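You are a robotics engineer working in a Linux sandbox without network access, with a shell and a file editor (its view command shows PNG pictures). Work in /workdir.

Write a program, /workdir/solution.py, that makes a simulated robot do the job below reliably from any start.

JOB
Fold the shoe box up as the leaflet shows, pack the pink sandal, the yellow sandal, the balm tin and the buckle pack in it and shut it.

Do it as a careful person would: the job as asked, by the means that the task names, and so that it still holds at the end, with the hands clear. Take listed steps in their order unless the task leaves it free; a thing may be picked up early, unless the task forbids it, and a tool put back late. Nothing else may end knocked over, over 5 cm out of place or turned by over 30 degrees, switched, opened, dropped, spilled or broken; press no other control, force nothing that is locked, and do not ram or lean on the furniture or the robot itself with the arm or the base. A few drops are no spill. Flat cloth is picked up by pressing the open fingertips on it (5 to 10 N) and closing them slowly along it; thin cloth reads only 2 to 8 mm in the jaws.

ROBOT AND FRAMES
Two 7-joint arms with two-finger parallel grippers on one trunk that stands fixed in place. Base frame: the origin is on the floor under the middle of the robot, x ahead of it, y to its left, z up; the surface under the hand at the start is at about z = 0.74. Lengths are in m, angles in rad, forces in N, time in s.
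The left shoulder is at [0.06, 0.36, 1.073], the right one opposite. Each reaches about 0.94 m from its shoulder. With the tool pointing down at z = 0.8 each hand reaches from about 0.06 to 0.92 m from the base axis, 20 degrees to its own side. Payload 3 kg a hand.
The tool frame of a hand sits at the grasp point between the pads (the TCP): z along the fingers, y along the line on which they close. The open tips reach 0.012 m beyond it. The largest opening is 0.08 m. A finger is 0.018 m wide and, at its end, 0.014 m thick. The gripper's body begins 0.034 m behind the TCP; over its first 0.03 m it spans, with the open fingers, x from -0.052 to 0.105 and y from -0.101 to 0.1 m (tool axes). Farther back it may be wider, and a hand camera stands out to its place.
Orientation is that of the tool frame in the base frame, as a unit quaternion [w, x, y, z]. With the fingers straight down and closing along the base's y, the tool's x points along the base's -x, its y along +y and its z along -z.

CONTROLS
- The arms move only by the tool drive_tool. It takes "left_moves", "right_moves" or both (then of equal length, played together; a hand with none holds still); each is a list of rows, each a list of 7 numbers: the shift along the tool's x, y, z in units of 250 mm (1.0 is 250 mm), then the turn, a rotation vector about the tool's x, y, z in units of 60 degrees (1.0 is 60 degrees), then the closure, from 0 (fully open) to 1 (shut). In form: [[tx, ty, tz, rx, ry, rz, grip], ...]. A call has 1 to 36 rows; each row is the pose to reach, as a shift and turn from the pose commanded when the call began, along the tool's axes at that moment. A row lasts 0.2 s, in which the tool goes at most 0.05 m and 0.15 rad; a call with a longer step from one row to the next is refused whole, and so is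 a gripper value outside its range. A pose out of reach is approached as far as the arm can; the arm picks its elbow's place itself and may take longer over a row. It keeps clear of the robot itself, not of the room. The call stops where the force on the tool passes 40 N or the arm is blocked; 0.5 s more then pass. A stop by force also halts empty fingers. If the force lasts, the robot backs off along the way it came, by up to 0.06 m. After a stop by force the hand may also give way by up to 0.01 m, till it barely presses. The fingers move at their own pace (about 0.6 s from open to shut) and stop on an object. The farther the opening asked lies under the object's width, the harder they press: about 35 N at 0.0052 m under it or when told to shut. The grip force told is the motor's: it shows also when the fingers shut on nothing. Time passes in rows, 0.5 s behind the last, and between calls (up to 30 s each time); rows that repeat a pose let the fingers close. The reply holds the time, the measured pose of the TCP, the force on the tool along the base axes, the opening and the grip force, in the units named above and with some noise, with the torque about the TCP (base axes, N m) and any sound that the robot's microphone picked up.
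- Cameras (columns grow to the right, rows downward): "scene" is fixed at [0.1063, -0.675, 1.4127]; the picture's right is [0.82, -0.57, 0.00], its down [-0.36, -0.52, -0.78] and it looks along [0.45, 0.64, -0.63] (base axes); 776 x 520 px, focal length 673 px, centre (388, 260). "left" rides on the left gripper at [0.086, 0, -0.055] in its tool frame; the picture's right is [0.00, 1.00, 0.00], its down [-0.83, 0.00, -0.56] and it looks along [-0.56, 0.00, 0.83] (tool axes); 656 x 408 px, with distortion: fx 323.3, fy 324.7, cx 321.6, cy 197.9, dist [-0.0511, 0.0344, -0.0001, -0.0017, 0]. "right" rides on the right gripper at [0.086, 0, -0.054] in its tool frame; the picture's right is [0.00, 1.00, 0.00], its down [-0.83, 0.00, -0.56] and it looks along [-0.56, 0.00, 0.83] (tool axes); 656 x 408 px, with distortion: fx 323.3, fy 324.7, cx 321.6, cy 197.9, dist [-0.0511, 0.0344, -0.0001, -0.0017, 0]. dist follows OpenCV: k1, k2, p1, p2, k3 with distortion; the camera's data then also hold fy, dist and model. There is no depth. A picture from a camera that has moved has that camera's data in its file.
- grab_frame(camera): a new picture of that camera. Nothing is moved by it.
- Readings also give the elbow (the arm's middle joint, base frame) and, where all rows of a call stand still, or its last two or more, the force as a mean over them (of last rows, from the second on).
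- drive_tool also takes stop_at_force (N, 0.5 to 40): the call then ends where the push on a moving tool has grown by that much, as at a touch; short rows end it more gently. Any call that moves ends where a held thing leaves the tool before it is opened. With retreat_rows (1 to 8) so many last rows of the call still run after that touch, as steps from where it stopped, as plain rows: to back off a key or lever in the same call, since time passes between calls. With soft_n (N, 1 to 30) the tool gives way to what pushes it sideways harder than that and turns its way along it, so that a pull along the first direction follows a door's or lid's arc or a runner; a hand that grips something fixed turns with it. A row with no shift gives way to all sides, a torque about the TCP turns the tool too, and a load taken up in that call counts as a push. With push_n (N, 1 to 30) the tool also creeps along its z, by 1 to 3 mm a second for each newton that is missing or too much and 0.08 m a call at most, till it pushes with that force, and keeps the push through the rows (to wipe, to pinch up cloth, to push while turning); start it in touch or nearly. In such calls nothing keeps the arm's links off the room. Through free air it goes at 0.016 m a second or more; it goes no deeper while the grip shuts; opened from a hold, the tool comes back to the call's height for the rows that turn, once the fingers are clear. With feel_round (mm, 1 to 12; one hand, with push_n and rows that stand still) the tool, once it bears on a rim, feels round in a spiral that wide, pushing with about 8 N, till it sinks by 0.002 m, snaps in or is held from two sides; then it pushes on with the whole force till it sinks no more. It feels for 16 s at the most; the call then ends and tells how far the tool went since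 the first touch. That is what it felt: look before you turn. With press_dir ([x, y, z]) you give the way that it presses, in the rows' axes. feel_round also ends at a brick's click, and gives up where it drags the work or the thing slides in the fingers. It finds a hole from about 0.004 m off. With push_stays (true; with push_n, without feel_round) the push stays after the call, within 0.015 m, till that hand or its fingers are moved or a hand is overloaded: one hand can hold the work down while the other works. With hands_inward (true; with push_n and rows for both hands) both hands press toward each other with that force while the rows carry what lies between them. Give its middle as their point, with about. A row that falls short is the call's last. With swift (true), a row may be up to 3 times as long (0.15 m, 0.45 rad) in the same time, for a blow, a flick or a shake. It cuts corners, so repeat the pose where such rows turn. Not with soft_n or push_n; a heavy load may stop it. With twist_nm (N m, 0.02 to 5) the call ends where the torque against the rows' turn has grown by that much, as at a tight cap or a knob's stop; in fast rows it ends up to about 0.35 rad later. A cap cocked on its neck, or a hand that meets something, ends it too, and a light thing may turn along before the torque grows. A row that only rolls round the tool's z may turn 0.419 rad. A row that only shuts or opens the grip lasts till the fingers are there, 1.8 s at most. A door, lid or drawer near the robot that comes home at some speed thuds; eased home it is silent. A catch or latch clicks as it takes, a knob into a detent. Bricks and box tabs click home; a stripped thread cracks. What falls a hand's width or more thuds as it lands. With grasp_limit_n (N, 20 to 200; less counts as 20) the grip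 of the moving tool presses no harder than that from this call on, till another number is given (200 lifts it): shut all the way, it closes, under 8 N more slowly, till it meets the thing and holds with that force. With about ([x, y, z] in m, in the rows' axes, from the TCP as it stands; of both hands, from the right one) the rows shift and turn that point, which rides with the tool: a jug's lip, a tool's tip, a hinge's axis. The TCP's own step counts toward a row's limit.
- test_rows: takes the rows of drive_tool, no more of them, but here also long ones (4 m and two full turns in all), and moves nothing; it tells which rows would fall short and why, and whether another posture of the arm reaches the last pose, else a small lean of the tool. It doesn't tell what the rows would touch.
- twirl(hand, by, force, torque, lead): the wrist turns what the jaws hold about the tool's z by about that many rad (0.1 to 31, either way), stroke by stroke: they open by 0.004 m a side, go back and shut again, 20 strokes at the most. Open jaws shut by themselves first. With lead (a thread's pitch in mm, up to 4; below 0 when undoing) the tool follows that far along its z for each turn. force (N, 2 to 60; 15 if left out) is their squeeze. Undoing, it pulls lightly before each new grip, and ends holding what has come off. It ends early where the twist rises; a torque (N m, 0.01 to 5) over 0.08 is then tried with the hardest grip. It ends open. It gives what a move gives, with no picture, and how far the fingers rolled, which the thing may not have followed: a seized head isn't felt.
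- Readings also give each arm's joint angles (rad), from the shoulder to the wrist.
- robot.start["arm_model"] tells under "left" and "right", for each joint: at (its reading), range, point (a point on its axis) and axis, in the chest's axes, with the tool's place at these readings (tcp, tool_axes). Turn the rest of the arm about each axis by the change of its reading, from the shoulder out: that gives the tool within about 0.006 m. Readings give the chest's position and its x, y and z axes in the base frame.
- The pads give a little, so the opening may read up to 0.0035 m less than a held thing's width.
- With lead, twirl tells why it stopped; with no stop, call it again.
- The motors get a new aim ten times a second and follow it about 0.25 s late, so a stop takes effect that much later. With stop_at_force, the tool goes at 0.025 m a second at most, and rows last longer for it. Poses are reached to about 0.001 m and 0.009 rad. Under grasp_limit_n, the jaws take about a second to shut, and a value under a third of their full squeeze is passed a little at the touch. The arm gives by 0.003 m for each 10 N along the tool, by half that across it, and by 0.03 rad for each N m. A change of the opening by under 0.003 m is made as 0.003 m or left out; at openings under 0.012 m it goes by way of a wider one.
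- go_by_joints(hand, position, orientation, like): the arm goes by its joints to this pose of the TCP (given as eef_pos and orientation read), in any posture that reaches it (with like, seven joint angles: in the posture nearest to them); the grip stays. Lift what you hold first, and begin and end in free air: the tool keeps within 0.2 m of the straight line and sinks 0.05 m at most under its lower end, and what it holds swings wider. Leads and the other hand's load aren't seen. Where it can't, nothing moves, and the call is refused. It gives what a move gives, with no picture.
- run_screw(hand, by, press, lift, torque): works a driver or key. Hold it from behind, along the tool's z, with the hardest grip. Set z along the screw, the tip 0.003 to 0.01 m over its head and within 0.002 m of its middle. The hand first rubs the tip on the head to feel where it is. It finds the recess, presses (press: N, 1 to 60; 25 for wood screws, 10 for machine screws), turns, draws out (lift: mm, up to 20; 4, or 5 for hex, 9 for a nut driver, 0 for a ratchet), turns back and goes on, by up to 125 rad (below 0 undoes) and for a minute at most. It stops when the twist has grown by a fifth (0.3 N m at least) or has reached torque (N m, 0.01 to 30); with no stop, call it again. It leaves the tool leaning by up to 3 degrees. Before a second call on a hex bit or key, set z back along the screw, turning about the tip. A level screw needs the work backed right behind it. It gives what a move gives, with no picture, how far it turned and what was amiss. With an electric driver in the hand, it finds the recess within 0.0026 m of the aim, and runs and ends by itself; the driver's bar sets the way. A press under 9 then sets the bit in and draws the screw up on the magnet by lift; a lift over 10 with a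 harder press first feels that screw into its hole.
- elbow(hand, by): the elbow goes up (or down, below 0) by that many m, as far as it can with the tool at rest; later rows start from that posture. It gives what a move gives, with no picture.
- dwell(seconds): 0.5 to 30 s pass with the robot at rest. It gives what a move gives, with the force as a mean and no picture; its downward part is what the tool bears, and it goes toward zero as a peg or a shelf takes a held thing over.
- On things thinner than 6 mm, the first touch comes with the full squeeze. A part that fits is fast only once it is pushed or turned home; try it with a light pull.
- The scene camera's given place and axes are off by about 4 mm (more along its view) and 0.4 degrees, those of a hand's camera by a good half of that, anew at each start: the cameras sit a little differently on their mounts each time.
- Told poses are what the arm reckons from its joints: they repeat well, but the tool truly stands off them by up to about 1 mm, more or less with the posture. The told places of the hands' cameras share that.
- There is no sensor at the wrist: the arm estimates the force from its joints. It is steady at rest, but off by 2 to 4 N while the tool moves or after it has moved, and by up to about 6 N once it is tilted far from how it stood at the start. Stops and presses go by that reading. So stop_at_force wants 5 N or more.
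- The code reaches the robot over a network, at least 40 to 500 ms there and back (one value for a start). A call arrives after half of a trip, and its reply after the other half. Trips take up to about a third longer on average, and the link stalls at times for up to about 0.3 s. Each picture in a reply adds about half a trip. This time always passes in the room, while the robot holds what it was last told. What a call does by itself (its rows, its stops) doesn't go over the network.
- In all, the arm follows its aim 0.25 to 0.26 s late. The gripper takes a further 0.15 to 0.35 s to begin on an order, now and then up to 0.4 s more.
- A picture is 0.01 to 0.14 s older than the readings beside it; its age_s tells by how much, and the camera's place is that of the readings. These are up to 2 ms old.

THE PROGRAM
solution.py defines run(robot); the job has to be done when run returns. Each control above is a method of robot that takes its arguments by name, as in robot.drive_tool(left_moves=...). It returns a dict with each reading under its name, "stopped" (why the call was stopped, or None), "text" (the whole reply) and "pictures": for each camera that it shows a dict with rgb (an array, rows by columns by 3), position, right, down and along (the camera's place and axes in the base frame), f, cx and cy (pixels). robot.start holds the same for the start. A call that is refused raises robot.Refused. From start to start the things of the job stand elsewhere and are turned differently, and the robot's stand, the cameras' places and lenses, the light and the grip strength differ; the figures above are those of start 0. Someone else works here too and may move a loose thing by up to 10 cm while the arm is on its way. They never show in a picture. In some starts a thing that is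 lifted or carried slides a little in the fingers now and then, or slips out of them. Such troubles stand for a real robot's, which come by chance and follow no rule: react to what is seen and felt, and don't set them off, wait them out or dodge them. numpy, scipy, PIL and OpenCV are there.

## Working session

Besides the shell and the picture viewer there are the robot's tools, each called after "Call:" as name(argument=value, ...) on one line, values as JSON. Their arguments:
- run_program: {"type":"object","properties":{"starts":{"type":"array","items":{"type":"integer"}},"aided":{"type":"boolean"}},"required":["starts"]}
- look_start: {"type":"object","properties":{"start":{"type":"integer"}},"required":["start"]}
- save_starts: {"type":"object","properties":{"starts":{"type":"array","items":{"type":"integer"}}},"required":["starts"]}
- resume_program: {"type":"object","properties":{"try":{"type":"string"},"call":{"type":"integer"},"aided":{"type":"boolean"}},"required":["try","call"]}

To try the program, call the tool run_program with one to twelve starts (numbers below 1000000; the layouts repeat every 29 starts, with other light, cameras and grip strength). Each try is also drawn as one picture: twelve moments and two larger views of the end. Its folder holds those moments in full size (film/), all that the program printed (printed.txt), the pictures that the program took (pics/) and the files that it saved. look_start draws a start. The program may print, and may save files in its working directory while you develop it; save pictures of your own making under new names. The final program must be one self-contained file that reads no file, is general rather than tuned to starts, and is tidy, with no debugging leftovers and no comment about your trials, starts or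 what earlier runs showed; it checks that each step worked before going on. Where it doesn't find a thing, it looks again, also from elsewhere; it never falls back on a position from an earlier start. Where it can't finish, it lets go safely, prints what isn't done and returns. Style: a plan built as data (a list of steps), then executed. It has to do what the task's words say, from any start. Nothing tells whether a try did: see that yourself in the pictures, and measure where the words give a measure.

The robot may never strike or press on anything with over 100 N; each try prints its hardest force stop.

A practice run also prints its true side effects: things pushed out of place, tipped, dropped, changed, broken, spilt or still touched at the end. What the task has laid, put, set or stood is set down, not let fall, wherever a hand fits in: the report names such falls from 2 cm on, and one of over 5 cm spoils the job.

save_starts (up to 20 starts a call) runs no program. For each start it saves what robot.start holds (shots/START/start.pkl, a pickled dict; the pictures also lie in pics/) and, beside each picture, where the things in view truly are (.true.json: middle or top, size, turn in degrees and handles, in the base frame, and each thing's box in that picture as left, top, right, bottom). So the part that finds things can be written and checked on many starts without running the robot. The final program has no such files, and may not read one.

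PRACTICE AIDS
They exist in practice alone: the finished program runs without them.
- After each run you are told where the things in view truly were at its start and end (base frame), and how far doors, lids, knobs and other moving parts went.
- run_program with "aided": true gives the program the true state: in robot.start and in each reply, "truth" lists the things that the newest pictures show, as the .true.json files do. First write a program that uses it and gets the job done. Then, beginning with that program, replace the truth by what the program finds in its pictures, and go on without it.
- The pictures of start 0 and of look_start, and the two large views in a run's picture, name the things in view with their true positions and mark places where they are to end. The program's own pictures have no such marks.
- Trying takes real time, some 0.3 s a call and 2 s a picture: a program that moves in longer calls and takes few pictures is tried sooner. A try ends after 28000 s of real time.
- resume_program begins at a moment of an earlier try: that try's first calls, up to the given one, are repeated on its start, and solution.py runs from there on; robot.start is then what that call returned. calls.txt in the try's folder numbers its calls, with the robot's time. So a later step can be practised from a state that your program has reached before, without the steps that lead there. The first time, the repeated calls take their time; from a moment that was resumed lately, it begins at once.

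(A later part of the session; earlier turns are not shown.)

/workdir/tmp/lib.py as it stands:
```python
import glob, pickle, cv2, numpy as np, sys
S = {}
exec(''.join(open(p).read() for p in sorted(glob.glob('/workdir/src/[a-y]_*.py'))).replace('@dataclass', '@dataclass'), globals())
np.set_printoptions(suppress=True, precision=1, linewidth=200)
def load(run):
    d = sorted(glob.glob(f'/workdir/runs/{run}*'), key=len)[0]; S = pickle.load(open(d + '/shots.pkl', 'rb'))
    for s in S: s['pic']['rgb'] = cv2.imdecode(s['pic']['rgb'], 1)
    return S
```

```bash
cd /workdir && cat src/c_box.py src/z_dev.py build.py
```

```text
# ---------------------------------------------------------------------------------------------------- the box

HALF_CARD = 1.5
FAR, NEAR = 1, -1


@dataclass
class Panel:
    """A piece of the blank, in the flat blank's (u, v)."""
    parent: str
    outward: np.ndarray     # from its crease toward its free edge
    crease: float           # the crease's distance from the box's middle
    outline: np.ndarray
    cuts: list              # the outline's sides that are cut edges


def blank_panels():
    def mirrored(half):
        return half + [(-u, v) for u, v in reversed(half)]

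    panels = {
        'floor': Panel(None, Z, 0, rectangle(-106.5, 106.5, -81.5, 81.5), []),
        'front wall': Panel('floor', Y, 81.5, rectangle(-107.4, 107.4, 81.5, 130.5), [1, 3]),
        'wall top': Panel('front wall', Y, 130.5, rectangle(-104, 104, 130.5, 137.3), []),
        'inner wall': Panel('wall top', Y, 137.3, vec(*mirrored(
            [(104, 137.3), (101, 185), (77, 185), (75, 188), (43, 188), (41, 185)])), [0, 1, 3, 5, 7, 9, 10]),
        'back wall': Panel('floor', -Y, 81.5, rectangle(-106, 106, -130.7, -81.5), [1, 3]),
        'lid': Panel('back wall', -Y, 130.7, rectangle(-102, 102, -283.7, -130.7), []),
        'flap': Panel('lid', -Y, 283.7, vec(*mirrored([(97.3, -283.7), (85.7, -324.4)])), [0, 1, 2]),
    }
    for end, name in ((FAR, 'far'), (NEAR, 'near')):
        flip = vec(end, 1)
        panels[f'{name} side'] = Panel('floor', end * X, 106.5, flip * rectangle(106.5, 155.7, -78.5, 78.5), [1])
        panels[f'{name} front ear'] = Panel(f'{name} side', Y, 78.5, flip * vec(
            (110, 78.5), (153.7, 78.5), (153.7, 119), (143.3, 138.7), (110, 138.7)), [1, 2, 3])
        panels[f'{name} back ear'] = Panel(f'{name} side', -Y, 78.5, flip * vec(
            (110, -78.5), (153.7, -78.5), (153.7, -116), (143, -134.6), (110, -134.6)), [1, 2, 3])
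        panels[f'{name} wing'] = Panel('lid', end * X, 102, flip * vec(
            (102, -135.5), (109.5, -138), (119, -144), (130.5, -157.5), (143.2, -181), (143.2, -261), (102, -277.4)),
            [1, 2, 3, 4, 5])
    return panels


PANELS = blank_panels()


def edge_marks():
    """Points along the blank's cut edges and creases: panel, crease ('' at a cut), place, direction, outward normal."""
    marks = []

    def along_edge(panel, crease, a, b, outward):
        length = np.linalg.norm(b - a)
        for s in np.linspace(3, length - 3, max(2, int(length / 4))):
            marks.append((panel, crease, (*(a + s * (b - a) / length), HALF_CARD), (*(b - a) / length, 0), outward))

    for name, panel in PANELS.items():
        sense = np.sign(cv2.contourArea(panel.outline.astype(np.float32), oriented=True))
        for side in panel.cuts:
            a, b = np.roll(panel.outline, -side, axis=0)[:2]
            along_edge(name, '', a, b, sense * vec(b[1] - a[1], a[0] - b[0], 0) / np.linalg.norm(b - a))
        if panel.parent:
            a, b = panel.outline[np.abs(panel.outline @ panel.outward[:2] - panel.crease) < 0.1]
            for owner, outward in ((name, -panel.outward), (panel.parent, panel.outward)):
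                along_edge(owner, name, a + outward[:2], b + outward[:2], outward)
    return [np.array(column) for column in zip(*marks)]


MARK_PANEL, MARK_CREASE, MARK_PLACE, MARK_ALONG, MARK_OUT = edge_marks()
MARKS_OF = {name: np.flatnonzero(MARK_PANEL == name) for name in PANELS}


class Box:
    """Where the box stands and how far each of its creases is folded."""

    def __init__(self, pose, angles=None):
        self.pose = np.array(pose, float)
        self.angles = dict(angles or dict.fromkeys(PANELS, 0.0))

    def varied(self, names, values):
        """A copy with the pose and the named creases' angles taken from values."""
        return Box(values[:3], self.angles | dict(zip(names, values[3:])))

    def values(self, names):
        return np.r_[self.pose, [self.angles[name] for name in names]]

    def frames(self):
        """For each panel the turn and shift that take its flat coordinates into the room."""
        frames = {None: (rz(self.pose[2]), vec(*self.pose[:2], 0))}
        for name, panel in PANELS.items():
            turn, shift = frames[panel.parent]
            if self.angles[name]:
                fold = turn_about((panel.outward[1], -panel.outward[0], 0), self.angles[name])
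                pivot = panel.outward * panel.crease + HALF_CARD * Z
                turn, shift = turn @ fold, shift + turn @ (pivot - fold @ pivot)
            frames[name] = turn, shift
        del frames[None]
        return frames

    def polygons(self):
        return [PANELS[name].outline @ turn[:, :2].T + HALF_CARD * turn[:, 2] + shift
                for name, (turn, shift) in self.frames().items()]

    def marks(self, eye, offsets=0):
        """The edge marks in the room, each on that face of the card which looks toward the eye."""
        flat = MARK_PLACE + offsets
        points = np.empty_like(flat)
        for name, (turn, shift) in self.frames().items():
            facing = np.sign((eye - shift) @ turn[:, 2] - HALF_CARD)
            points[MARKS_OF[name]] = (flat[MARKS_OF[name]] + facing * HALF_CARD * Z) @ turn.T + shift
        return points

    def hides(self, eye, points):
        """Which of the points some panel hides from the eye."""
        hidden = np.zeros(len(points), bool)
        for name, (turn, shift) in self.frames().items():
            start, ends = (eye - shift) @ turn - HALF_CARD * Z, (points - shift) @ turn - HALF_CARD * Z
            behind = np.flatnonzero(ends[:, 2] * np.sign(start[2]) < -0.5)
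            crossings = ends[behind] + (start - ends[behind]) * (ends[behind, 2:] / (ends[behind, 2:] - start[2]))
            outline = PANELS[name].outline.astype(np.float32)
            hidden[behind] |= np.array([cv2.pointPolygonTest(outline, (u, v), True) > -2 for u, v, _ in crossings], bool)
        return hidden


class Silhouette:
    """Compares the card seen in some views with the outline that a guess of the box would have in them."""

    def __init__(self, views, chart, leaflet_x=np.inf):
        self.chart, self.layers = chart, []
        for view in views:
            eye = view.frame()[0]
            nearness = eye[2] ** 2 / (eye[2] ** 2 + ((chart.points - eye[:2]) ** 2).sum(2))
            teal = view.charted(view.teal, chart) * nearness * (chart.points[..., 0] < leaflet_x)
            table = view.charted(view.table, chart) * nearness
            self.layers.append((view, teal.sum(), table - teal))

    def mismatch(self, box):
        """The area in which guess and pictures disagree, as a share of the card that is seen."""
        polygons = box.polygons()
        wrong = sum(seen + layer[self.chart.paint([view.shadow(polygon) for polygon in polygons])].sum()
                    for view, seen, layer in self.layers)
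        return wrong / (1 + sum(seen for _, seen, _ in self.layers))

    def fit(self, box, names, step):
        values, _ = descend(lambda values: self.mismatch(box.varied(names, values)), box.values(names),
                            [step, step, step / 4] + [8] * len(names), int(np.log2(step)) + 1)
        return box.varied(names, values)

    def scan(self, box, name):
        """The best angle of one crease over its whole range; a tie goes to the angle expected."""
        guesses = [box.varied([name], [*box.pose, angle]) for angle in range(-40 if 'ear' in name else 0, 140, 5)]
        return min(guesses, key=lambda guess: self.mismatch(guess) + 2e-5 * abs(guess.angles[name] - box.angles[name]))


def find_edges(view, box, reach):
    """Where the card's colour ends, within reach (pixels) of each visible mark: marks, pixels and normals."""
    eye = view.frame()[0]
    points = box.marks(eye)
    pixels = view.project(points)
    along = view.project(box.marks(eye, MARK_ALONG)) - pixels
    normals = along[:, ::-1] * (1, -1) / (np.linalg.norm(along, axis=1, keepdims=True) + 1e-9)
    spread = ((view.project(box.marks(eye, MARK_OUT)) - pixels) * normals).sum(1)
    normals *= np.sign(spread)[:, None]
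    steps = np.arange(-reach - 2, reach + 2.1, 0.5)
    lines = pixels[:, None] + steps[:, None] * normals[:, None]
    colour, teal = sample(view.green_over_red, lines), sample(view.teal, lines)
    inside = sample(np.ones_like(view.light), lines).min(1) > 0.99
    drop = (colour[:, :-4] - colour[:, 4:]) / (np.abs(colour[:, :-4]) + 25)
    slope = (colour[:, :-4] - colour[:, 4:]) * (teal[:, :-4] > 0.5) * (drop > 0.2)
    best = (slope * np.exp(-0.5 * (steps[2:-2] / reach) ** 2))[:, 1:-1].argmax(1) + 1
    before, peak, after = (np.take_along_axis(colour[:, :-4] - colour[:, 4:], best[:, None] + k, 1)[:, 0] for k in (-1, 0, 1))
    offset = steps[2:-2][best] + 0.25 * np.clip((after - before) / np.maximum(2 * peak - before - after, 1e-3), -2, 2)
    found = inside & (slope[np.arange(len(best)), best] > 0) & (np.abs(spread) > 0.2)
    found &= np.isin(MARK_CREASE, [''] + [name for name, angle in box.angles.items() if angle > 45])
    found &= ~box.hides(eye, points) & ~box.hides(eye, box.marks(eye, -3 * MARK_OUT))
    return np.flatnonzero(found), (pixels + offset[:, None] * normals)[found], normals[found]


def fit_edges(views, box, names=(), cameras=()):
    """Fits the pose, the named creases and the cameras' mounts to the card's cut edges; counts the marks met."""
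    start = np.r_[box.values(names), *(camera.mount for camera in cameras)]
    prior = np.r_[box.values(names), np.zeros(6 * len(cameras))]
    doubt = np.r_[5, 5, 2, [4] * len(names), [0.7, 0.7, 0.7, 0.08, 0.08, 0.08] * len(cameras)]

    def adopt(values):
        for k, camera in enumerate(cameras):
            camera.mount = values[3 + len(names) + 6 * k:][:6].copy()
        return box.varied(names, values)

    def misses(values):
        guess = adopt(values)
        return [((view.project(guess.marks(view.frame()[0])[marks]) - pixels) * normals).sum(1)
                for view, (marks, pixels, normals) in zip(views, edges)]

    def residuals(values):
        miss = np.concatenate(misses(values))
        return np.r_[np.sign(miss) * softness * np.sqrt(np.log1p((miss / softness) ** 2)), (values - prior) / doubt]

    for reach, softness in ((10, 3.0), (5, 1.2), (3, 0.6)):
        edges = [find_edges(view, adopt(start), reach) for view in views]
        start = least_squares(residuals, start, x_scale=doubt, max_nfev=8).x
    met = np.concatenate([marks[np.abs(miss) < 1.5] for (marks, _, _), miss in zip(edges, misses(start))])
    return adopt(start), met


def find_blank(views):
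    """The flat blank, looked for all over the table; None if there is too little card in sight."""
    chart = Chart(100, 1000, -650, 650, 4)
    teal = np.max([view.charted(view.teal, chart) for view in views], axis=0) > 0.5
    count, labels, stats, _ = cv2.connectedComponentsWithStats(teal.astype(np.uint8))
    if count < 2 or stats[1:, cv2.CC_STAT_AREA].max() * chart.cell ** 2 < 70000:
        return None
    middle = chart.points[labels == 1 + stats[1:, cv2.CC_STAT_AREA].argmax()].mean(0)
    silhouette = Silhouette(views, chart)
    guesses = [Box((*placed((*middle, yaw), (0, 60)), yaw)) for yaw in range(-180, 180, 15)]
    fits = [silhouette.fit(guess, [], 8) for guess in sorted(guesses, key=silhouette.mismatch)[:4]]
    return fit_edges(views, min(fits, key=silhouette.mismatch))[0]


def track_box(views, box, moved, leaflet_x):
    """Follows the box into new views, in which the creases named in moved may stand at any angle."""
    silhouette = Silhouette(views, Chart.around(placed(box.pose, (0, -60)), 450, 3), leaflet_x)
    box = silhouette.fit(box, [], 16)
    for _ in range(2 if moved else 0):
        for name in moved:
            box = silhouette.scan(box, name)
        box = silhouette.fit(box, moved, 4)
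    box, met = fit_edges(views, box, [name for name in PANELS if name in moved or box.angles[name]])
    return box, met, silhouette.mismatch(box)


# ======== dev only
import pickle, time, base64, zlib, sys, traceback
np.set_printoptions(suppress=True, precision=1, linewidth=200)
SHORT = {'far side': 'ls', 'near side': 'rs'}
def tname(n): return 'shoe box ' + n.replace('far', 'left').replace('near', 'right').replace('wing', 'lid wing').replace('flap', 'lid flap')
def short(n): return ''.join(w[0] for w in n.split()) if ' ' in n else n[:3]
class Spy:
    def __init__(s, robot, n): s.r = robot; s.n = n; s.start = robot.start; s.Refused = robot.Refused; s.shots = []; s.T = {}; s.fresh = {}; s.job = None; s.log = open('log.txt', 'w'); s.clock = 0
    def __getattr__(s, name):
        def f(**kw):
            r = getattr(s.r, name)(**kw); s.n += 1
            if name == 'grab_frame':
                T = r.get('truth', []); T = T['things'] if isinstance(T, dict) else T
                for t in T: s.T[t['name']] = t; s.fresh[t['name']] = t
                p = dict(r['pictures'][kw['camera']]); p['rgb'] = cv2.imencode('.webp', p['rgb'], [cv2.IMWRITE_WEBP_QUALITY, 97])[1] if False else p['rgb']
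                s.shots.append(dict(n=s.n, cam=kw['camera'], pic=p, truth=T)); s.log.write(f'{s.n} pic {len(s.shots) - 1} {kw["camera"]}\n')
            else:
                s.clock = r['clock']; fr = s.job.box.pose if s.job.box else ORIGIN; fn = sys._getframe(1)
                while fn.f_code.co_name in ('call', 'attempt', 'drive', 'go', 'travel', 'lift', 'wait', 'look_from_lookout', 'carry', 'work', 'go_both'): fn = fn.f_back
                o = ''.join(f" | {h[0]} {seen_from(fr, np.array(r[h + '_eef_pos']) * 1000 - 740 * Z)} F{np.array(r[h + '_force']) @ rz(fr[2])} g{r[h + '_finger_gap'] * 1000:.1f}" for h in HANDS)
                s.log.write(f"{s.n} {r['clock']:.0f}s {fn.f_code.co_name}:{fn.f_lineno}{o}\n".replace('  ', ' ').replace('  ', ' ').replace('[ ', '['))
                for ln in r['text'].split('\n'):
                    if not ln.startswith(('left_', 'right_', 'chest', 'clock', 'stops so', 'truth')) and 'joints allow' not in ln and 'as much as was asked' not in ln and ln.strip():
                        s.log.write('   ! ' + ln[:300] + '\n')
                        if 'meet' in ln: s.log.write(f"   ! {r['left_joint angles']} {r['right_joint angles']} {r['left_elbow']} {r['right_elbow']}\n")
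                        if ('push' not in ln[:25] or 'stopped' in ln) and 'elbow' not in fn.f_code.co_name: say(f'   ! {s.n} {fn.f_code.co_name}:{fn.f_lineno} {ln[:150]}')
            return r
        return f
NOTES = []
def say(t): NOTES.append(t); SPY.log.write('# ' + t + '\n'); SPY.log.flush()
_look = Job.look
def look(job, hands):
    outcomes = job.outcomes
    SPY.fresh = {}; before = Box(job.box.pose, job.box.angles); k = len(SPY.shots)
    LOOKS.append(dict(shots=list(range(k, k + len(hands))), pose=before.pose, angles=before.angles, outcomes=outcomes, leaflet=job.table.leaflet_x, cams={h: (c.mount, c.tint) for h, c in job.cameras.items()}))
    r = _look(job, hands); b = job.box; t = SPY.fresh.get('shoe box'); o = ''
    if t: o = f"err {seen_from((*(np.array(t['centre'][:2]) * 1000), t['yaw'] - 180), b.pose[:2])} {wrap(b.pose[2] - t['yaw'] + 180):.1f}" + (f" TILT {t['tilt']}" if t['tilt'] else '')
    ex = [e for o in outcomes for e in o]
    for n, a in b.angles.items():
        tr = SPY.fresh.get(tname(n), {}).get('now')
        if n in ex or (tr is not None and abs(tr - a) > 9) or abs(a - before.angles[n]) > 4: o += f" {short(n)}={a:.0f}" + (f"({tr:.0f})" if tr is not None else '')
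    say(f'   {SPY.n} look{k} d{seen_from(before.pose, b.pose[:2])} {b.pose[2] - before.pose[2]:.1f} {o}')
    return r
Job.look = look
LOOKS = []
def peek(job, hand, names, tag=''):
    SPY.fresh = {}; SPY.grab_frame(camera=hand); t = SPY.fresh.get('shoe box'); m = job.arms.measured(hand)
    o = f"   {SPY.n} peek{len(SPY.shots) - 1} {tag} at {seen_from(job.box.pose, m.place)} F{job.arms.force(hand) @ rz(job.box.pose[2])} g{m.gap:.1f}"
    if t: o += f" box {seen_from(job.box.pose, np.array(t['centre'][:2]) * 1000)} tilt {t['tilt']}"
    say(o + ''.join(f" {short(n)}={SPY.fresh.get(tname(n), {}).get('now')}" for n in names))
def run(robot):
    global SPY, print
    number = 0; SPY = Spy(robot, 0); job = SPY.job = Job(SPY); first = 0; states = {}; t0 = time.time(); print = lambda t: say('>> ' + t)
    if RESUME:
        st = min(pickle.loads(zlib.decompress(base64.b64decode(RESUME))), key=lambda st: abs(st['clock'] - robot.start['clock']) + sum(np.linalg.norm(a[0] - job.arms.measured(h).place) for h, a in st['aim'].items())); SPY.clock = robot.start['clock']; first = st['step']; SPY.n = st['n']
        job.box = Box(*st['box']); job.table = Table.__new__(Table); job.table.__dict__ = st['table']
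        job.cameras = {h: Camera(*c) for h, c in st['cams'].items()}; job.arms.aim |= {h: Pose(*a) for h, a in st['aim'].items()}; job.__dict__.update(st['rest'])
    try:
        for number, step in list(enumerate(PLAN))[first:LAST + 1]:
            if job.table: states[number] = dict(step=number, n=SPY.n, clock=SPY.clock, box=(job.box.pose.copy(), dict(job.box.angles)), table=job.table.__dict__, cams={h: (c.mount, c.tint) for h, c in job.cameras.items()},
                aim={h: (a.place, a.turn, a.gap) for h, a in job.arms.aim.items()}, rest=pickle.loads(pickle.dumps({k: v for k, v in job.__dict__.items() if k not in ('robot', 'arms', 'cameras', 'box', 'table', 'holding')})))
            say(f'{number} @{SPY.n} {SPY.clock:.0f}s {step[0]}')
            if not carry_out(job, *step): say('FAILED'); break
            if number == 0: say(f'   box {job.box.pose} work {job.work_pose} edge {job.table.edge:.0f} margin {job.table.margin(job.work_pose):.0f}')
        else: say('END')
        if AFTER: AFTER(job)
    except Exception: say(traceback.format_exc()[-900:])
    open('notes.txt', 'w').write('\n'.join(NOTES) + '\n')
    sys.stdout.write(f'{NOTES[-1]} in step {number}, {sum(n.startswith(">>") for n in NOTES)} troubles, {time.time() - t0:.0f}s real\n')
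    pickle.dump(dict(states=states, looks=LOOKS), open('states.pkl', 'wb'))
    for s in SPY.shots: s['pic']['rgb'] = cv2.imencode('.jpg', s['pic']['rgb'], [cv2.IMWRITE_JPEG_QUALITY, 97, cv2.IMWRITE_JPEG_SAMPLING_FACTOR, cv2.IMWRITE_JPEG_SAMPLING_FACTOR_444])[1]
    pickle.dump(SPY.shots, open('shots.pkl', 'wb'))
def PEEK(job, hand, tag, names=('back wall', 'lid', 'flap', 'near wing', 'far wing')):
    if PEEKING: peek(job, hand, names, tag + f' RF{job.arms.force("right") @ rz(job.box.pose[2])}')
PEEKING = False; RESUME = None; LAST = 99; AFTER = None
#!/usr/bin/env python3
# build.py final | build.py [last=N] [from=RUN:STEP[,RUN:STEP..]] [call=N] [step=K] [peek=1] [extra=file]
import sys, glob, pickle, base64, zlib
parts = sorted(glob.glob('/workdir/src/[a-y]_*.py')); s = ''.join(open(p).read() for p in parts)
if sys.argv[1:] != ['final']:
    s += open('/workdir/src/z_dev.py').read(); a = dict(x.split('=') for x in sys.argv[1:])
    if 'last' in a: s += f"LAST = {a['last']}\n"
    if 'peek' in a: s += 'PEEKING = True\n'
    if 'extra' in a: s += open(a['extra']).read()
    if 'from' in a:
        sts = []
        for item in a['from'].split(','):
            run, step = item.split(':'); d = sorted(glob.glob(f'/workdir/runs/{run}*'), key=len)[0]; st = pickle.load(open(d + '/states.pkl', 'rb'))['states'][int(step)]
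            if 'call' in a: st['n'] = int(a['call']); st['aim'] = {}
            if 'step' in a: st['step'] = int(a['step'])
            st['clock'] = ([float(l.split()[1][:-1]) for l in open(d + '/log.txt') if l[0].isdigit() and ' pic ' not in l and int(l.split()[0]) <= st['n']] or [st.get('clock', 0)])[-1]
            sts.append(st); print('resume', d.split('/')[-1], 'call', st['n'])
        s += f"RESUME = {base64.b64encode(zlib.compress(pickle.dumps(sts)))!r}\n"
else: s = ''.join(l for l in s.splitlines(True) if not l.lstrip().startswith('PEEK('))
open('/workdir/solution.py', 'w').write(s); compile(s, 'solution.py', 'exec')
```

```bash
cd /workdir && cat src/b_view.py src/d_things.py; cat tmp/seg.sh tmp/inbox.py
```

```text
# ---------------------------------------------------------------------------------------------------- pictures

class Chart:
    """A square grid laid over a part of the room's ground plan."""

    def __init__(self, x0, x1, y0, y1, cell):
        self.corner, self.cell = vec(x0, y0), cell
        self.points = np.dstack(np.meshgrid(np.arange(x0, x1, cell), np.arange(y0, y1, cell)))
        self.shape = self.points.shape[:2]

    @classmethod
    def around(cls, centre, radius, cell):
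        return cls(centre[0] - radius, centre[0] + radius, centre[1] - radius, centre[1] + radius, cell)

    def cells(self, points):
        return ((np.asarray(points)[..., :2] - self.corner) / self.cell).astype(np.float32)

    def paint(self, polygons, margin=0):
        mask = np.zeros(self.shape, np.uint8)
        for polygon in polygons:
            cv2.fillPoly(mask, [np.round(self.cells(polygon) * 16).astype(np.int32)], 1, shift=4)
        return self.distance(mask) <= margin if margin else mask > 0

    def distance(self, mask):
        """How far each cell lies from the mask."""
        return cv2.distanceTransform((mask == 0).astype(np.uint8), cv2.DIST_L2, 5) * self.cell

    def read(self, layer, points):
        return sample(layer, self.cells(points))


def sample(image, pixels):
    """The image's values at an array of (column, row); zero outside it."""
    flat = pixels.reshape(-1, pixels.shape[-2], 2).astype(np.float32)
    values = cv2.remap(np.asarray(image, np.float32), flat, None, cv2.INTER_LINEAR)
    return values.reshape(pixels.shape[:-1] + image.shape[2:])


@dataclass
class Camera:
    """What has been learnt of a camera: its error on the mount (shift, turn) and the table's tint in it."""
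    mount: np.ndarray
    tint: np.ndarray = None


class View:
    """One picture of a hand camera, with its colours told relative to the table's."""

    def __init__(self, camera, picture):
        self.camera = camera
        self.told_place = np.array(picture['position']) * 1000 - TABLE_HEIGHT * Z
        self.told_axes = np.array([picture['right'], picture['down'], picture['along']])
        self.focus = vec(picture['f'], picture['fy'])
        self.centre = vec(picture['cx'], picture['cy'])
        self.distortion = picture['dist']
        rgb = cv2.GaussianBlur(picture['rgb'].astype(np.float32), (0, 0), 0.8)
        self.light = np.log(rgb.mean(2) + 4)
        self.green_over_red = rgb[..., 1] - rgb[..., 0]
        tint = np.log((rgb[..., [0, 2]] + 4) / (rgb[..., [1]] + 4))
        if camera.tint is None:
            warm = (tint[..., 0] > -0.1) & (tint[..., 0] - tint[..., 1] > 0.15) & (rgb[..., 1] > 60)
            camera.tint = np.median(tint[warm], axis=0)
        red, blue = np.moveaxis(tint - camera.tint, 2, 0)
        self.teal = red < -0.35
        self.table = (np.hypot(red, blue) < 0.09) & (blue < 0.06) & (rgb[..., 1] > 25)
        white = np.clip(blue / 0.16, -0.5, 1) * (red > -0.17) * (red < 0.2) * (rgb[..., 1] > 20)
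        ground = (self.table | self.teal).astype(np.float32) + 1e-3
        ground_light = cv2.blur(self.light * ground, (151, 151)) / cv2.blur(ground, (151, 151))
        self.colours = {
            'pink': np.clip(np.minimum(red / 0.25, blue / 0.15), 0, 1),
            'yellow': np.clip((-blue - 0.2 - 1.5 * np.maximum(red, 0)) / 0.3, 0, 1),
            'white': white,
            'cream': (np.clip((self.light - ground_light) / 0.3, -0.3, 1) - white) * (np.abs(red) < 0.2) * (blue > -0.2),
        }

    def frame(self):
        shift, turn = np.split(self.camera.mount, 2)
        return self.told_place + shift @ self.told_axes, turn_about(turn, 1) @ self.told_axes

    def project(self, points):
        """Pixels of points in the room; points that are out of sight go far off the picture."""
        place, axes = self.frame()
        local = (points - place) @ axes.T
        x, y = np.moveaxis(local[..., :2] / np.maximum(local[..., 2:], 1), -1, 0)
        k1, k2, p1, p2, k3 = self.distortion
        r2 = np.minimum(x * x + y * y, 2.5)
        radial = 1 + r2 * (k1 + r2 * (k2 + r2 * k3))
        bent = np.stack([x * radial + 2 * p1 * x * y + p2 * (r2 + 2 * x * x),
                         y * radial + 2 * p2 * x * y + p1 * (r2 + 2 * y * y)], -1)
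        return np.where((r2 < 2.5)[..., None], bent * self.focus + self.centre, -1000)

    def charted(self, layer, chart, height=0):
        """A layer of the picture, laid out on the chart as if all it shows lay at this height."""
        return sample(layer, self.project(np.dstack([chart.points, np.full(chart.shape, height)])))

    def shadow(self, points, height=0):
        """The places at this height that lie in line with the points and the camera."""
        place = self.frame()[0]
        stretch = (place[2] - height) / np.maximum(place[2] - points[..., 2:], 15)
        return place[:2] + (points[..., :2] - place[:2]) * stretch


# ---------------------------------------------------------------------------------------------------- the things

@dataclass
class Shape:
    """How a thing looks, in its own frame: x along it, z up from the table."""
    size: tuple         # length, width, height
    level: float        # the height at which most of its colour lies
    turns: int          # how many headings a search has to try
    enough: float       # the likeness from which on a find is believed
    patches: dict       # for each of its colours polygons in space, each with its strength in that colour

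    def footprint(self, pose):
        return placed(pose, rectangle(-0.5, 0.5, -0.5, 0.5) * self.size[:2])


def ribbon(points, across, strength=1.0):
    return [(vec(a, b, b + across, a + across), strength) for a, b in zip(points, points[1:])]


def sandal_shape(colour):
    half_turn = np.linspace(0, 180, 8)
    middle_strap = [vec(-7, -3 + 17.5 * cos(a), 8 + 25 * sin(a)) for a in half_turn]
    toe_strap = [vec(22, -1 + 21 * cos(a), 8 + 19 * sin(a)) for a in half_turn]
    patches = ribbon(middle_strap, 15 * X) + ribbon(toe_strap, 18 * X)
    for radius in (15, 17.5):
        heel = [vec(-43 - radius * sin(a), -3 + radius * cos(a), 28) for a in half_turn]
        patches += ribbon([heel[0] + 20 * X, *heel, heel[-1] + 20 * X], 11 * Z)
    for y in (13, -19):
        patches += ribbon([vec(-35, y, 8), vec(-35, y, 28)], 12 * X)
    sole = [(-61, -3), (-55, 9), (-42, 15), (-8, 14), (24, 22), (42, 20), (55, 11), (61, -1),
            (55, -13), (42, -21), (22, -24), (-8, -21), (-42, -21), (-55, -15), (-61, -3)]
    rim = ribbon([vec(x, y, 4) for x, y in sole], 4 * Z, 0.5)
    return Shape((122, 48, 39), 25, 24, 0.7, {colour: rim + patches})


def tin_shape():
    rim, label = (vec(*[(radius * cos(a), radius * sin(a), 21) for a in range(0, 360, 15)]) for radius in (24, 20.5))
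    return Shape((48, 48, 21), 21, 1, 0.58, {'white': [(rim, 1.0), (label, 0.3)], 'cream': [(rim, -0.7), (label, 0.8)]})


def pack_shape():
    faces = [(rectangle(-25.5, 25.5, -16.5, 16.5), 1.0), (rectangle(-14.5, -3.5, 0, 12), 0.2), (rectangle(3.5, 14.5, 0, 12), 0.2)]
    patches = [(np.c_[corners, [22] * 4], strength) for corners, strength in faces]
    return Shape((52, 34, 22), 22, 24, 0.7, {'white': patches})


SHAPES = {'pink sandal': sandal_shape('pink'), 'yellow sandal': sandal_shape('yellow'),
          'balm tin': tin_shape(), 'buckle pack': pack_shape()}
RIVALS = {'balm tin': 'buckle pack', 'buckle pack': 'balm tin'}


def drawn(shape, colour, pose, chart, view=None):
    """One colour of the shape on a chart at its level, as the view would show it or as seen from straight above."""
    image = np.zeros(chart.shape, np.float32)
    corners = placed(pose, np.vstack([polygon for polygon, _ in shape.patches[colour]]))
    cells = np.round(chart.cells(view.shadow(corners, shape.level) if view else corners) * 16).astype(np.int32)
    for polygon, strength in shape.patches[colour]:
        cv2.fillConvexPoly(image, cells[:len(polygon)], strength, shift=4)
        cells = cells[len(polygon):]
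    return cv2.GaussianBlur(image, (0, 0), 1.5 / chart.cell)


def seen(shape, colour, chart, view):
    return cv2.GaussianBlur(view.charted(view.colours[colour], chart, shape.level), (0, 0), 0.9 / chart.cell)


def match(shape, view, pose):
    """Refines a thing's pose in a view; also gives the likeness, at most 1."""
    chart = Chart.around(pose, shape.size[0] * 0.5 + 35, 0.8)
    plain = 'white' in shape.patches
    window = chart.paint([shape.footprint(pose)], 9 if plain else 30)
    layers = {colour: seen(shape, colour, chart, view)[window] for colour in shape.patches}

    def likeness(colour, values):
        a, b = (layer - layer.mean() for layer in (layers[colour], drawn(shape, colour, values, chart, view)[window]))
        return (a @ b) / np.sqrt((a @ a + 0.002 * a.size) * (b @ b) + 1e-9)

    pose, lowest = descend(lambda values: -np.mean([likeness(colour, values) for colour in layers]),
                           pose, (3, 3, 6 * (shape.turns > 1)), 4)
    distance = chart.distance(chart.paint([shape.footprint(pose)]))
    standing_free = view.charted(view.table | view.teal, chart, shape.level)[(distance > 8) & (distance < 22)].mean()
    return pose, -lowest * min(1, standing_free + (0.2 if plain else 0.35))


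def candidates(shape, view, chart, count):
    """The likeliest poses of a shape within the chart, each with its likeness."""
    patch = Chart.around((0, 0), shape.size[0] * 0.55 + 6, chart.cell)
    area = patch.shape[0] * patch.shape[1]
    yaws = np.arange(shape.turns) * 360 / shape.turns
    scores = [0] * shape.turns
    for colour in shape.patches:
        layer = seen(shape, colour, chart, view)
        mean, square = (cv2.matchTemplate(image, np.ones(patch.shape, np.float32), cv2.TM_CCORR) for image in (layer, layer ** 2))
        spread = np.sqrt(np.maximum(square - mean ** 2 / area, 0) + 0.002 * area)
        for k, yaw in enumerate(yaws):
            template = drawn(shape, colour, (0, 0, yaw), patch)
            template -= template.mean()
            scores[k] += cv2.matchTemplate(layer, template / np.linalg.norm(template), cv2.TM_CCORR) / spread
    guesses = []
    for _ in range(count):
        k, row, column = np.unravel_index(np.argmax(scores), np.shape(scores))
        guesses.append((*(chart.corner + ((column, row) + patch.cells((0, 0))) * chart.cell), yaws[k]))
        cv2.circle(scores[k], (int(column), int(row)), int(30 / chart.cell), -1, -1)
    return [match(shape, view, pose) for pose in guesses]


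def spot(name, views, chart, leniency=0):
    """The pose of a thing within the chart, or None; what looks more like its rival does not count."""
    found = [(pose, likeness, view) for view in views for pose, likeness in candidates(SHAPES[name], view, chart, 4)]
    for pose, likeness, view in sorted(found, key=lambda candidate: -candidate[1]):
        if likeness > SHAPES[name].enough - leniency:
            if name not in RIVALS or likeness > candidates(SHAPES[RIVALS[name]], view, Chart.around(pose, 50, 2), 1)[0][1]:
                return pose
    return None


# ---------------------------------------------------------------------------------------------------- the table

ROOM = Chart(100, 1000, -700, 700, 2)
REACH = 770
SHOULDER = {'left': vec(60, 360), 'right': vec(60, -360)}
KEEP_CLEAR = [rectangle(-182, 182, -285, 165), rectangle(-115, 115, -338, 200), rectangle(-40, 40, -450, 290)]
NEEDS_TABLE = vec((-170, 52), (-158, -248))
NEEDS_ROOM = vec((160, 150), (205, 90), (205, 40), (205, -10), (205, -60), (205, -110), (192, -215), (192, -280))


class Table:
    """The table top as a survey shows it: its near edge, what stands on it for good, and where it is bare."""

    def __init__(self, views, covered):
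        x, y = np.moveaxis(ROOM.points, 2, 0)
        seen = np.max([view.charted(view.table, ROOM) for view in views], axis=0) > 0.5
        seen = cv2.morphologyEx(seen.astype(np.uint8), cv2.MORPH_CLOSE, np.ones((2, 2), np.uint8))
        seen = cv2.morphologyEx(seen, cv2.MORPH_OPEN, np.ones((5, 5), np.uint8)) > 0
        self.edge = np.percentile(x[0, seen[np.abs(y[:, 0]) < 450].argmax(1)], 30)
        ground = (seen | ROOM.paint(covered, 6)) & (x >= self.edge)
        fixed = (~ground & (x > self.edge + 10) & (y < 460)).astype(np.uint8)
        fixed = cv2.morphologyEx(fixed, cv2.MORPH_OPEN, np.ones((11, 11), np.uint8)) > 0
        self.room = ROOM.distance(fixed) - ROOM.distance(~fixed)
        self.inland = ROOM.distance(fixed | (x < self.edge) | (~ground & (y >= 460)))
        self.leaflet_x = x[fixed & (x > self.edge + 250) & (np.abs(y) < 300)].min()

    def margin(self, pose):
        """The room to spare for the hands, between the table's edge and the leaflet, with the blank at this pose."""
        return min(placed(pose, NEEDS_TABLE)[:, 0].min() - self.edge, ROOM.read(self.room, placed(pose, NEEDS_ROOM)).min())

    def work_pose(self, obstacles, cramped_y):
        """The best pose of the blank for folding it, sparing the obstacles (polygons) where that costs little.

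        On a table close to the robot the blank belongs at cramped_y, away from the shoulder of the folding arm."""
        def merit(pose):
            in_the_way = sum(overlap(polygon, work_zone(pose)) for polygon in obstacles)
            return (min(self.margin(pose), 12) - 2 * in_the_way - 0.25 * abs(pose[2]) - 0.02 * abs(pose[0] - 500)
                    - 0.2 * abs(pose[1] - np.interp(pose[0], [375, 420], [cramped_y, 80])))

        return vec(*max(((x, y, yaw) for x in np.arange(self.edge + 160, self.edge + 290, 4)
                         for y in range(48, 113, 8) for yaw in range(-8, 9, 2)), key=merit))


def work_zone(pose):
    return [placed(pose, polygon) for polygon in KEEP_CLEAR]


def overlap(polygon, others):
    """Whether a convex polygon meets any of the other convex polygons."""
    return any(cv2.intersectConvexConvex(np.float32(polygon), np.float32(other))[0] > 0 for other in others)
#!/bin/bash
# seg.sh RUN from to : log lines of calls from..to
awk -v a=$2 -v b=$3 '/^[0-9]+ /{n=$1} n>=a && n<=b && !/^#    !/ && !/ pic /' /workdir/runs/$1*/log.txt | cut -c1-${4:-170}
exec(open('/workdir/tmp/lib.py').read())
for a in sys.argv[1:]:
    run, i = a.split(':'); S = pickle.load(open(sorted(glob.glob(f'/workdir/runs/{run}*'), key=len)[0] + '/shots.pkl', 'rb'))
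    for i in i.split(','):
        T = {t['name']: t for t in S[int(i)]['truth']}; b = T.get('shoe box')
        if not b: print('no box'); continue
        fr = (*(np.array(b['centre'][:2]) * 1000), b['yaw'] - 180)
        print(run, i, ' | '.join(f"{n[:4]} {seen_from(fr, np.array(T[n]['centre']) * 1000 - 740 * Z)} {wrap(T[n]['yaw'] - fr[2]):.0f} t{T[n].get('tilt')}" for n in SHAPES if n in T))
```

```bash
cd /workdir && sed -n '/^2 @/,$p' runs/082_start5/notes.txt | cut -c1-200 | head -40; echo; sed -n '/^2 @/,$p' runs/082_start24/notes.txt | cut -c1-200 | tail -12
```

```text
2 @23 45s square the blank up
   26 look9 d[-0.6  0.1] 0.0 err [-0.7 -1.1] 0.3
   38 look11 d[0.6 1.8] -0.0 err [-0.1 -1.3] -0.0
END
P pink sandal @38
   picked gap 35.3 45 pink sandal est [349.2 375.4  90.8] true [351. 378.  20.] yaw 91.0 tilt 0
   in hand 15: [ 2.5 -1.3  1. ] yaw -180 tilt 1 gap 35.0
   put pink sandal est [347.5 378.9  90. ] true [347. 379.  20.] yaw 91.0 tilt 0
P yellow sandal @54
>> shuffle: the yellow sandal is not in the jaws
>> shuffle: stopped in row 9 (right hand): the force on the tool changed by as much as was asked; the commanded pose now lies on the row's line, as far along as the tool got
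>> shuffle: the yellow sandal is not in the jaws
   picked gap 41.4 89 yellow sandal est [ 297.3 -375.9   53.2] true [ 297. -379.   20.] yaw 53.0 tilt 0
   in hand 25: [1.5 4.2 1.2] yaw -3 tilt 11 gap 36.5
   put yellow sandal est [ 292.4 -373.5   48. ] true [ 293. -375.   20.] yaw 50.0 tilt 0
P balm tin @98
   picked gap 46.7 105 balm tin est [430.8 370.8   0. ] true [429. 372.  10.] yaw 76.0 tilt 0
   in hand 29: [1.6 0.  9.9] yaw 106 tilt 0 gap 46.7
   put balm tin est [428.9 369.6   0. ] true [428. 370.  10.] yaw 76.0 tilt 0
P buckle pack @114
   picked gap 32.7 121 buckle pack est [ 511.  -316.3   96.8] true [ 512. -316.   11.] yaw -83.0 tilt 0
   in hand 33: [-1.  -0.   8.4] yaw 180 tilt 0 gap 32.7
   put buckle pack est [ 508.9 -317.    96.8] true [ 510. -316.   11.] yaw -84.0 tilt 0

   picked gap 36.7 61 yellow sandal est [ 380.3 -354.1  228.8] true [ 378. -353.   20.] yaw -130.0 tilt 0
   in hand 19: [ 0.1 -0.7  0.7] yaw -179 tilt 0 gap 36.5
   put yellow sandal est [ 380.3 -358.5  228. ] true [ 380. -356.   20.] yaw -133.0 tilt 0
P balm tin @70
   picked gap 46.7 77 balm tin est [712.6 418.6   0. ] true [712. 419.  10.] yaw 132.0 tilt 0
   in hand 23: [ 1.8 -0.3  9.7] yaw 162 tilt 0 gap 46.7
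   put balm tin est [712.6 419.    0. ] true [712. 419.  10.] yaw 133.0 tilt 0
P buckle pack @86
>> shuffle: the buckle pack is not in the jaws
   picked gap 33.1 111 buckle pack est [ 489.9 -295.5  180.8] true [ 491. -294.   11.] yaw 1.0 tilt 0
   in hand 34: [-0.8  0.4  8.5] yaw 0 tilt 1 gap 33.0
   put buckle pack est [ 490.6 -296.1  180.8] true [ 491. -295.   11.] yaw 1.0 tilt 0
```

```bash
cd /workdir && tmp/seg.sh 082_start5 54 92 210 | head -60; echo; tmp/seg.sh 082_start24 86 112 200 | head -40
```

```text
54 110s shuffle:1702 | l [-0.1 159.5 150.6] F[-1.1 1.5 0.1] g79.8 | r [-0.9 -281.9 149.9] F[0.2 -1.1 0.5] g79.8
# P yellow sandal @54
55 114s locate:1445 | l [-0.5 160. 150.7] F[-0.6 0.7 0.9] g79.8 | r [-124.9 -481.5 199.1] F[1.9 -0.8 0.2] g79.8
57 118s pick:1462 | l [-0.4 160. 150.6] F[0.4 1.3 0.4] g79.8 | r [-123.5 -479.5 119.6] F[0.5 -0.7 1.6] g79.8
59 120s pick:1470 | l [-0.4 160.2 150.5] F[-0.4 0.8 0.6] g79.8 | r [-121.6 -478.7 54.1] F[-0.5 -2.2 1.5] g67.6
60 122s pick:1471 | l [-0.4 160.2 150.5] F[-0.5 1.4 0.7] g79.8 | r [-121.5 -477.9 19.6] F[0.1 -1.2 1.5] g67.6
61 124s pick:1472 | l [-0.3 160.1 150.5] F[-0.6 1.4 0.6] g79.8 | r [-121.6 -478. 19.4] F[0. -1.1 1.4] g52.8
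# >> shuffle: the yellow sandal is not in the jaws
62 126s withdraw:915 | l [-0.3 160.1 150.5] F[-0.5 1.4 0.4] g79.8 | r [-121.5 -477.9 19.5] F[-0.1 -1.1 1.3] g64.2
63 128s withdraw:916 | l [-0. 159.5 150.4] F[0.1 1.3 -0.7] g79.8 | r [-121.5 -478.5 109.8] F[-0.2 -2. 0.8] g64.2
64 131s withdraw:918 | l [-0.2 159.9 150.4] F[1.2 -0.6 -0.1] g79.8 | r [-0.7 -279.4 150.2] F[0.3 -1.3 1.3] g77.5
65 135s locate:1445 | l [-0.1 159.5 150.4] F[0.1 0.5 0.5] g79.8 | r [-123.4 -477.5 199.7] F[0.6 -1.2 1.3] g77.5
67 138s pick:1462 | l [-0.2 159.7 150.4] F[-0.1 0.6 -0.3] g79.8 | r [-126.2 -478. 119.6] F[0.1 -0.3 1.5] g77.5
69 140s pick:1470 | l [-0.1 160. 150.5] F[0.2 1.1 -0.2] g79.8 | r [-123.8 -476.6 54.5] F[0. -0.4 2.7] g68.4
70 143s pick:1471 | l [-0.1 159.6 150.5] F[1. 0.7 0. ] g79.8 | r [-124.3 -476.3 19.8] F[0. -1. 2.1] g68.4
# >> shuffle: stopped in row 9 (right hand): the force on the tool changed by as much as was asked; the commanded pose now lies on the row's line, as far along as the tool got
71 146s withdraw:916 | l [-0.4 159.6 150.6] F[-0.3 0.1 -0.2] g79.8 | r [-124.1 -476.6 110. ] F[-0.4 -0.8 0.3] g68.4
72 148s withdraw:918 | l [-0.2 159.6 150.5] F[-0.1 0.9 -0.1] g79.8 | r [-0.1 -280.5 151.5] F[0.2 -1.2 1.2] g78.3
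73 152s locate:1445 | l [-0.3 159.5 150.6] F[-0.4 0.7 1.2] g79.8 | r [-125.7 -476.3 199.1] F[-1.2 -2.2 1.8] g78.3
75 155s pick:1462 | l [-0.1 159.6 150.5] F[0.5 0.8 1.1] g79.8 | r [-126. -478. 118.6] F[0.3 -1.1 0.5] g78.3
77 158s pick:1470 | l [-0.1 159.4 150.5] F[0.4 -0.4 0.7] g79.8 | r [-124.1 -477.5 55.3] F[-0.5 -1.1 0.1] g66.9
78 161s pick:1471 | l [-0.2 159.5 150.5] F[0.2 0. 0.3] g79.8 | r [-124.1 -477.2 20.6] F[1.2 -2.4 0.7] g66.9
79 162s pick:1472 | l [-0.1 159.5 150.5] F[1.4 0. 0.5] g79.8 | r [-124.1 -477. 20.4] F[0.1 -2.7 1. ] g52.1
# >> shuffle: the yellow sandal is not in the jaws
80 164s withdraw:915 | l [-0.1 159.5 150.5] F[1.4 -0.1 0.5] g79.8 | r [-124.1 -476.9 20.5] F[-0. -2.8 1. ] g63.8
81 166s withdraw:916 | l [0.2 159.6 150.4] F[0.1 0.6 0.1] g79.8 | r [-124.3 -477.1 110.5] F[-0.2 -2.1 0.3] g63.8
82 168s withdraw:918 | l [-0.1 159.8 150.4] F[-0.2 0.1 -0.7] g79.8 | r [0. -279.8 151.3] F[0.9 -1.8 1.6] g79.8
83 172s locate:1445 | l [-0.2 159.5 150.5] F[-0.4 1.1 0.7] g79.8 | r [-125.8 -476. 198.7] F[-0.5 -1.3 2.4] g79.8
85 176s pick:1462 | l [-0.1 159.5 150.5] F[-0.8 1.7 0.6] g79.8 | r [-128.2 -475.7 120.2] F[-0.6 -0.3 1.7] g79.8
87 178s pick:1470 | l [-0.2 159.4 150.6] F[0.5 0.8 0.4] g79.8 | r [-126.4 -475. 55.6] F[0.4 -2.3 0.9] g67.6
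88 181s pick:1471 | l [-0.2 159.5 150.5] F[0.4 0.8 -0.1] g79.8 | r [-126.3 -474.6 20.6] F[0.4 -2.5 0.6] g67.6
89 182s pick:1472 | l [-0.1 159.5 150.5] F[0.5 0.6 0.4] g79.8 | r [-126.6 -474.7 20.3] F[1.2 -1.6 -0.4] g41.4
#    picked gap 41.4 89 yellow sandal est [ 297.3 -375.9   53.2] true [ 297. -379.   20.] yaw 53.0 tilt 0
90 187s shuffle:1697 | l [-0.2 159.8 150.4] F[0.5 1.2 0.5] g79.8 | r [-50.6 -190. 106.2] F[-1. -1.6 0.5] g36.5
#    in hand 25: [1.5 4.2 1.2] yaw -3 tilt 11 gap 36.5
92 192s set_down:1492 | l [-0.2 159.5 150.5] F[0.6 0.7 1. ] g79.8 | r [-127.9 -474.2 37.9] F[-0.8 -0.4 1.2] g36.5

86 143s shuffle:1702 | l [1.4 158.7 149.8] F[1.9 -0.8 -1.3] g79.8 | r [0.5 -280. 151.1] F[-0.5 -0.8 -0.6] g79.8
# P buckle pack @86
87 146s locate:1445 | l [1.6 158.8 149.9] F[2.2 -0.7 -1.3] g79.8 | r [87.6 -374.5 199.6] F[0.4 1.3 0.2] g79.8
89 148s pick:1462 | l [1.6 158.8 149.9] F[2.4 -0.4 -1.3] g79.8 | r [87. -374.2 119.4] F[2.2 -0.4 -0.7] g79.8
91 150s pick:1470 | l [1.6 158.8 149.9] F[1. 0.3 -1.5] g79.8 | r [86.4 -374.2 37. ] F[0.5 -0.3 2.1] g53.8
92 151s pick:1471 | l [1.6 158.8 149.9] F[1.1 0.3 -1.6] g79.8 | r [86.9 -374.1 19. ] F[0.3 -0.5 -0.6] g53.8
93 154s pick:1472 | l [1.6 158.8 149.9] F[1. 0.3 -1.7] g79.8 | r [86.5 -373.9 19.1] F[0.4 -1.8 -0.6] g0.0
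# >> shuffle: the buckle pack is not in the jaws
94 156s withdraw:916 | l [1.7 158.8 149.8] F[1.3 -0. -1.1] g79.8 | r [85.8 -373.9 109. ] F[0.3 0.1 -1.6] g0.0
95 159s withdraw:918 | l [-0.1 159.7 149.6] F[0.9 0.4 -1.1] g79.8 | r [0.5 -280.9 149.9] F[1.1 0.8 -2.3] g80.0
96 163s locate:1445 | l [-0. 159.7 149.6] F[0.8 0.5 -1.1] g79.8 | r [86.5 -374.9 199.4] F[1.3 0.7 0.3] g80.0
98 164s survey_views:851 | l [-0.1 161. 339.5] F[-0.7 1. -1.1] g79.8 | r [86.5 -375.4 340.5] F[0.5 0.6 -1.4] g80.0
99 168s survey_views:851 | l [21.3 66.3 420.4] F[1. 1.6 -0.9] g79.8 | r [-10.3 -232.4 419.8] F[-0.1 -0.1 -0.5] g80.0
102 170s survey_views:851 | l [153.6 284.7 380.2] F[1.9 0.2 -2.5] g79.8 | r [76. -473.7 379.4] F[1.1 -0.2 -0.6] g80.0
105 173s locate:1445 | l [153.1 284.7 380.2] F[1.5 0.6 -2.1] g79.8 | r [15.2 -378.4 200.7] F[-1.8 0.8 1.2] g80.0
107 175s pick:1462 | l [153.2 284.6 380.2] F[0.7 1.2 -0.9] g79.8 | r [15.6 -381.7 120.1] F[0.7 -1.3 -0.3] g80.0
109 177s pick:1470 | l [153.2 284.6 380.1] F[0.7 0.9 -1.2] g79.8 | r [15.1 -381.1 37.1] F[0.8 -0.7 -0.6] g54.9
110 178s pick:1471 | l [153.1 284.6 380.2] F[0.6 1. -1.2] g79.8 | r [15.2 -381.3 19.5] F[0.4 0.3 0.7] g54.9
111 180s pick:1472 | l [153.2 284.6 380.2] F[0.6 0.9 -1. ] g79.8 | r [15.2 -381.3 19.5] F[0.5 0.1 0.5] g33.1
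#    picked gap 33.1 111 buckle pack est [ 489.9 -295.5  180.8] true [ 491. -294.   11.] yaw 1.0 tilt 0
112 184s shuffle:1697 | l [153.2 284.7 380.2] F[0.5 1.1 -0.4] g79.8 | r [6.4 -152.5 105.5] F[0.4 0.1 0.3] g33.0
```

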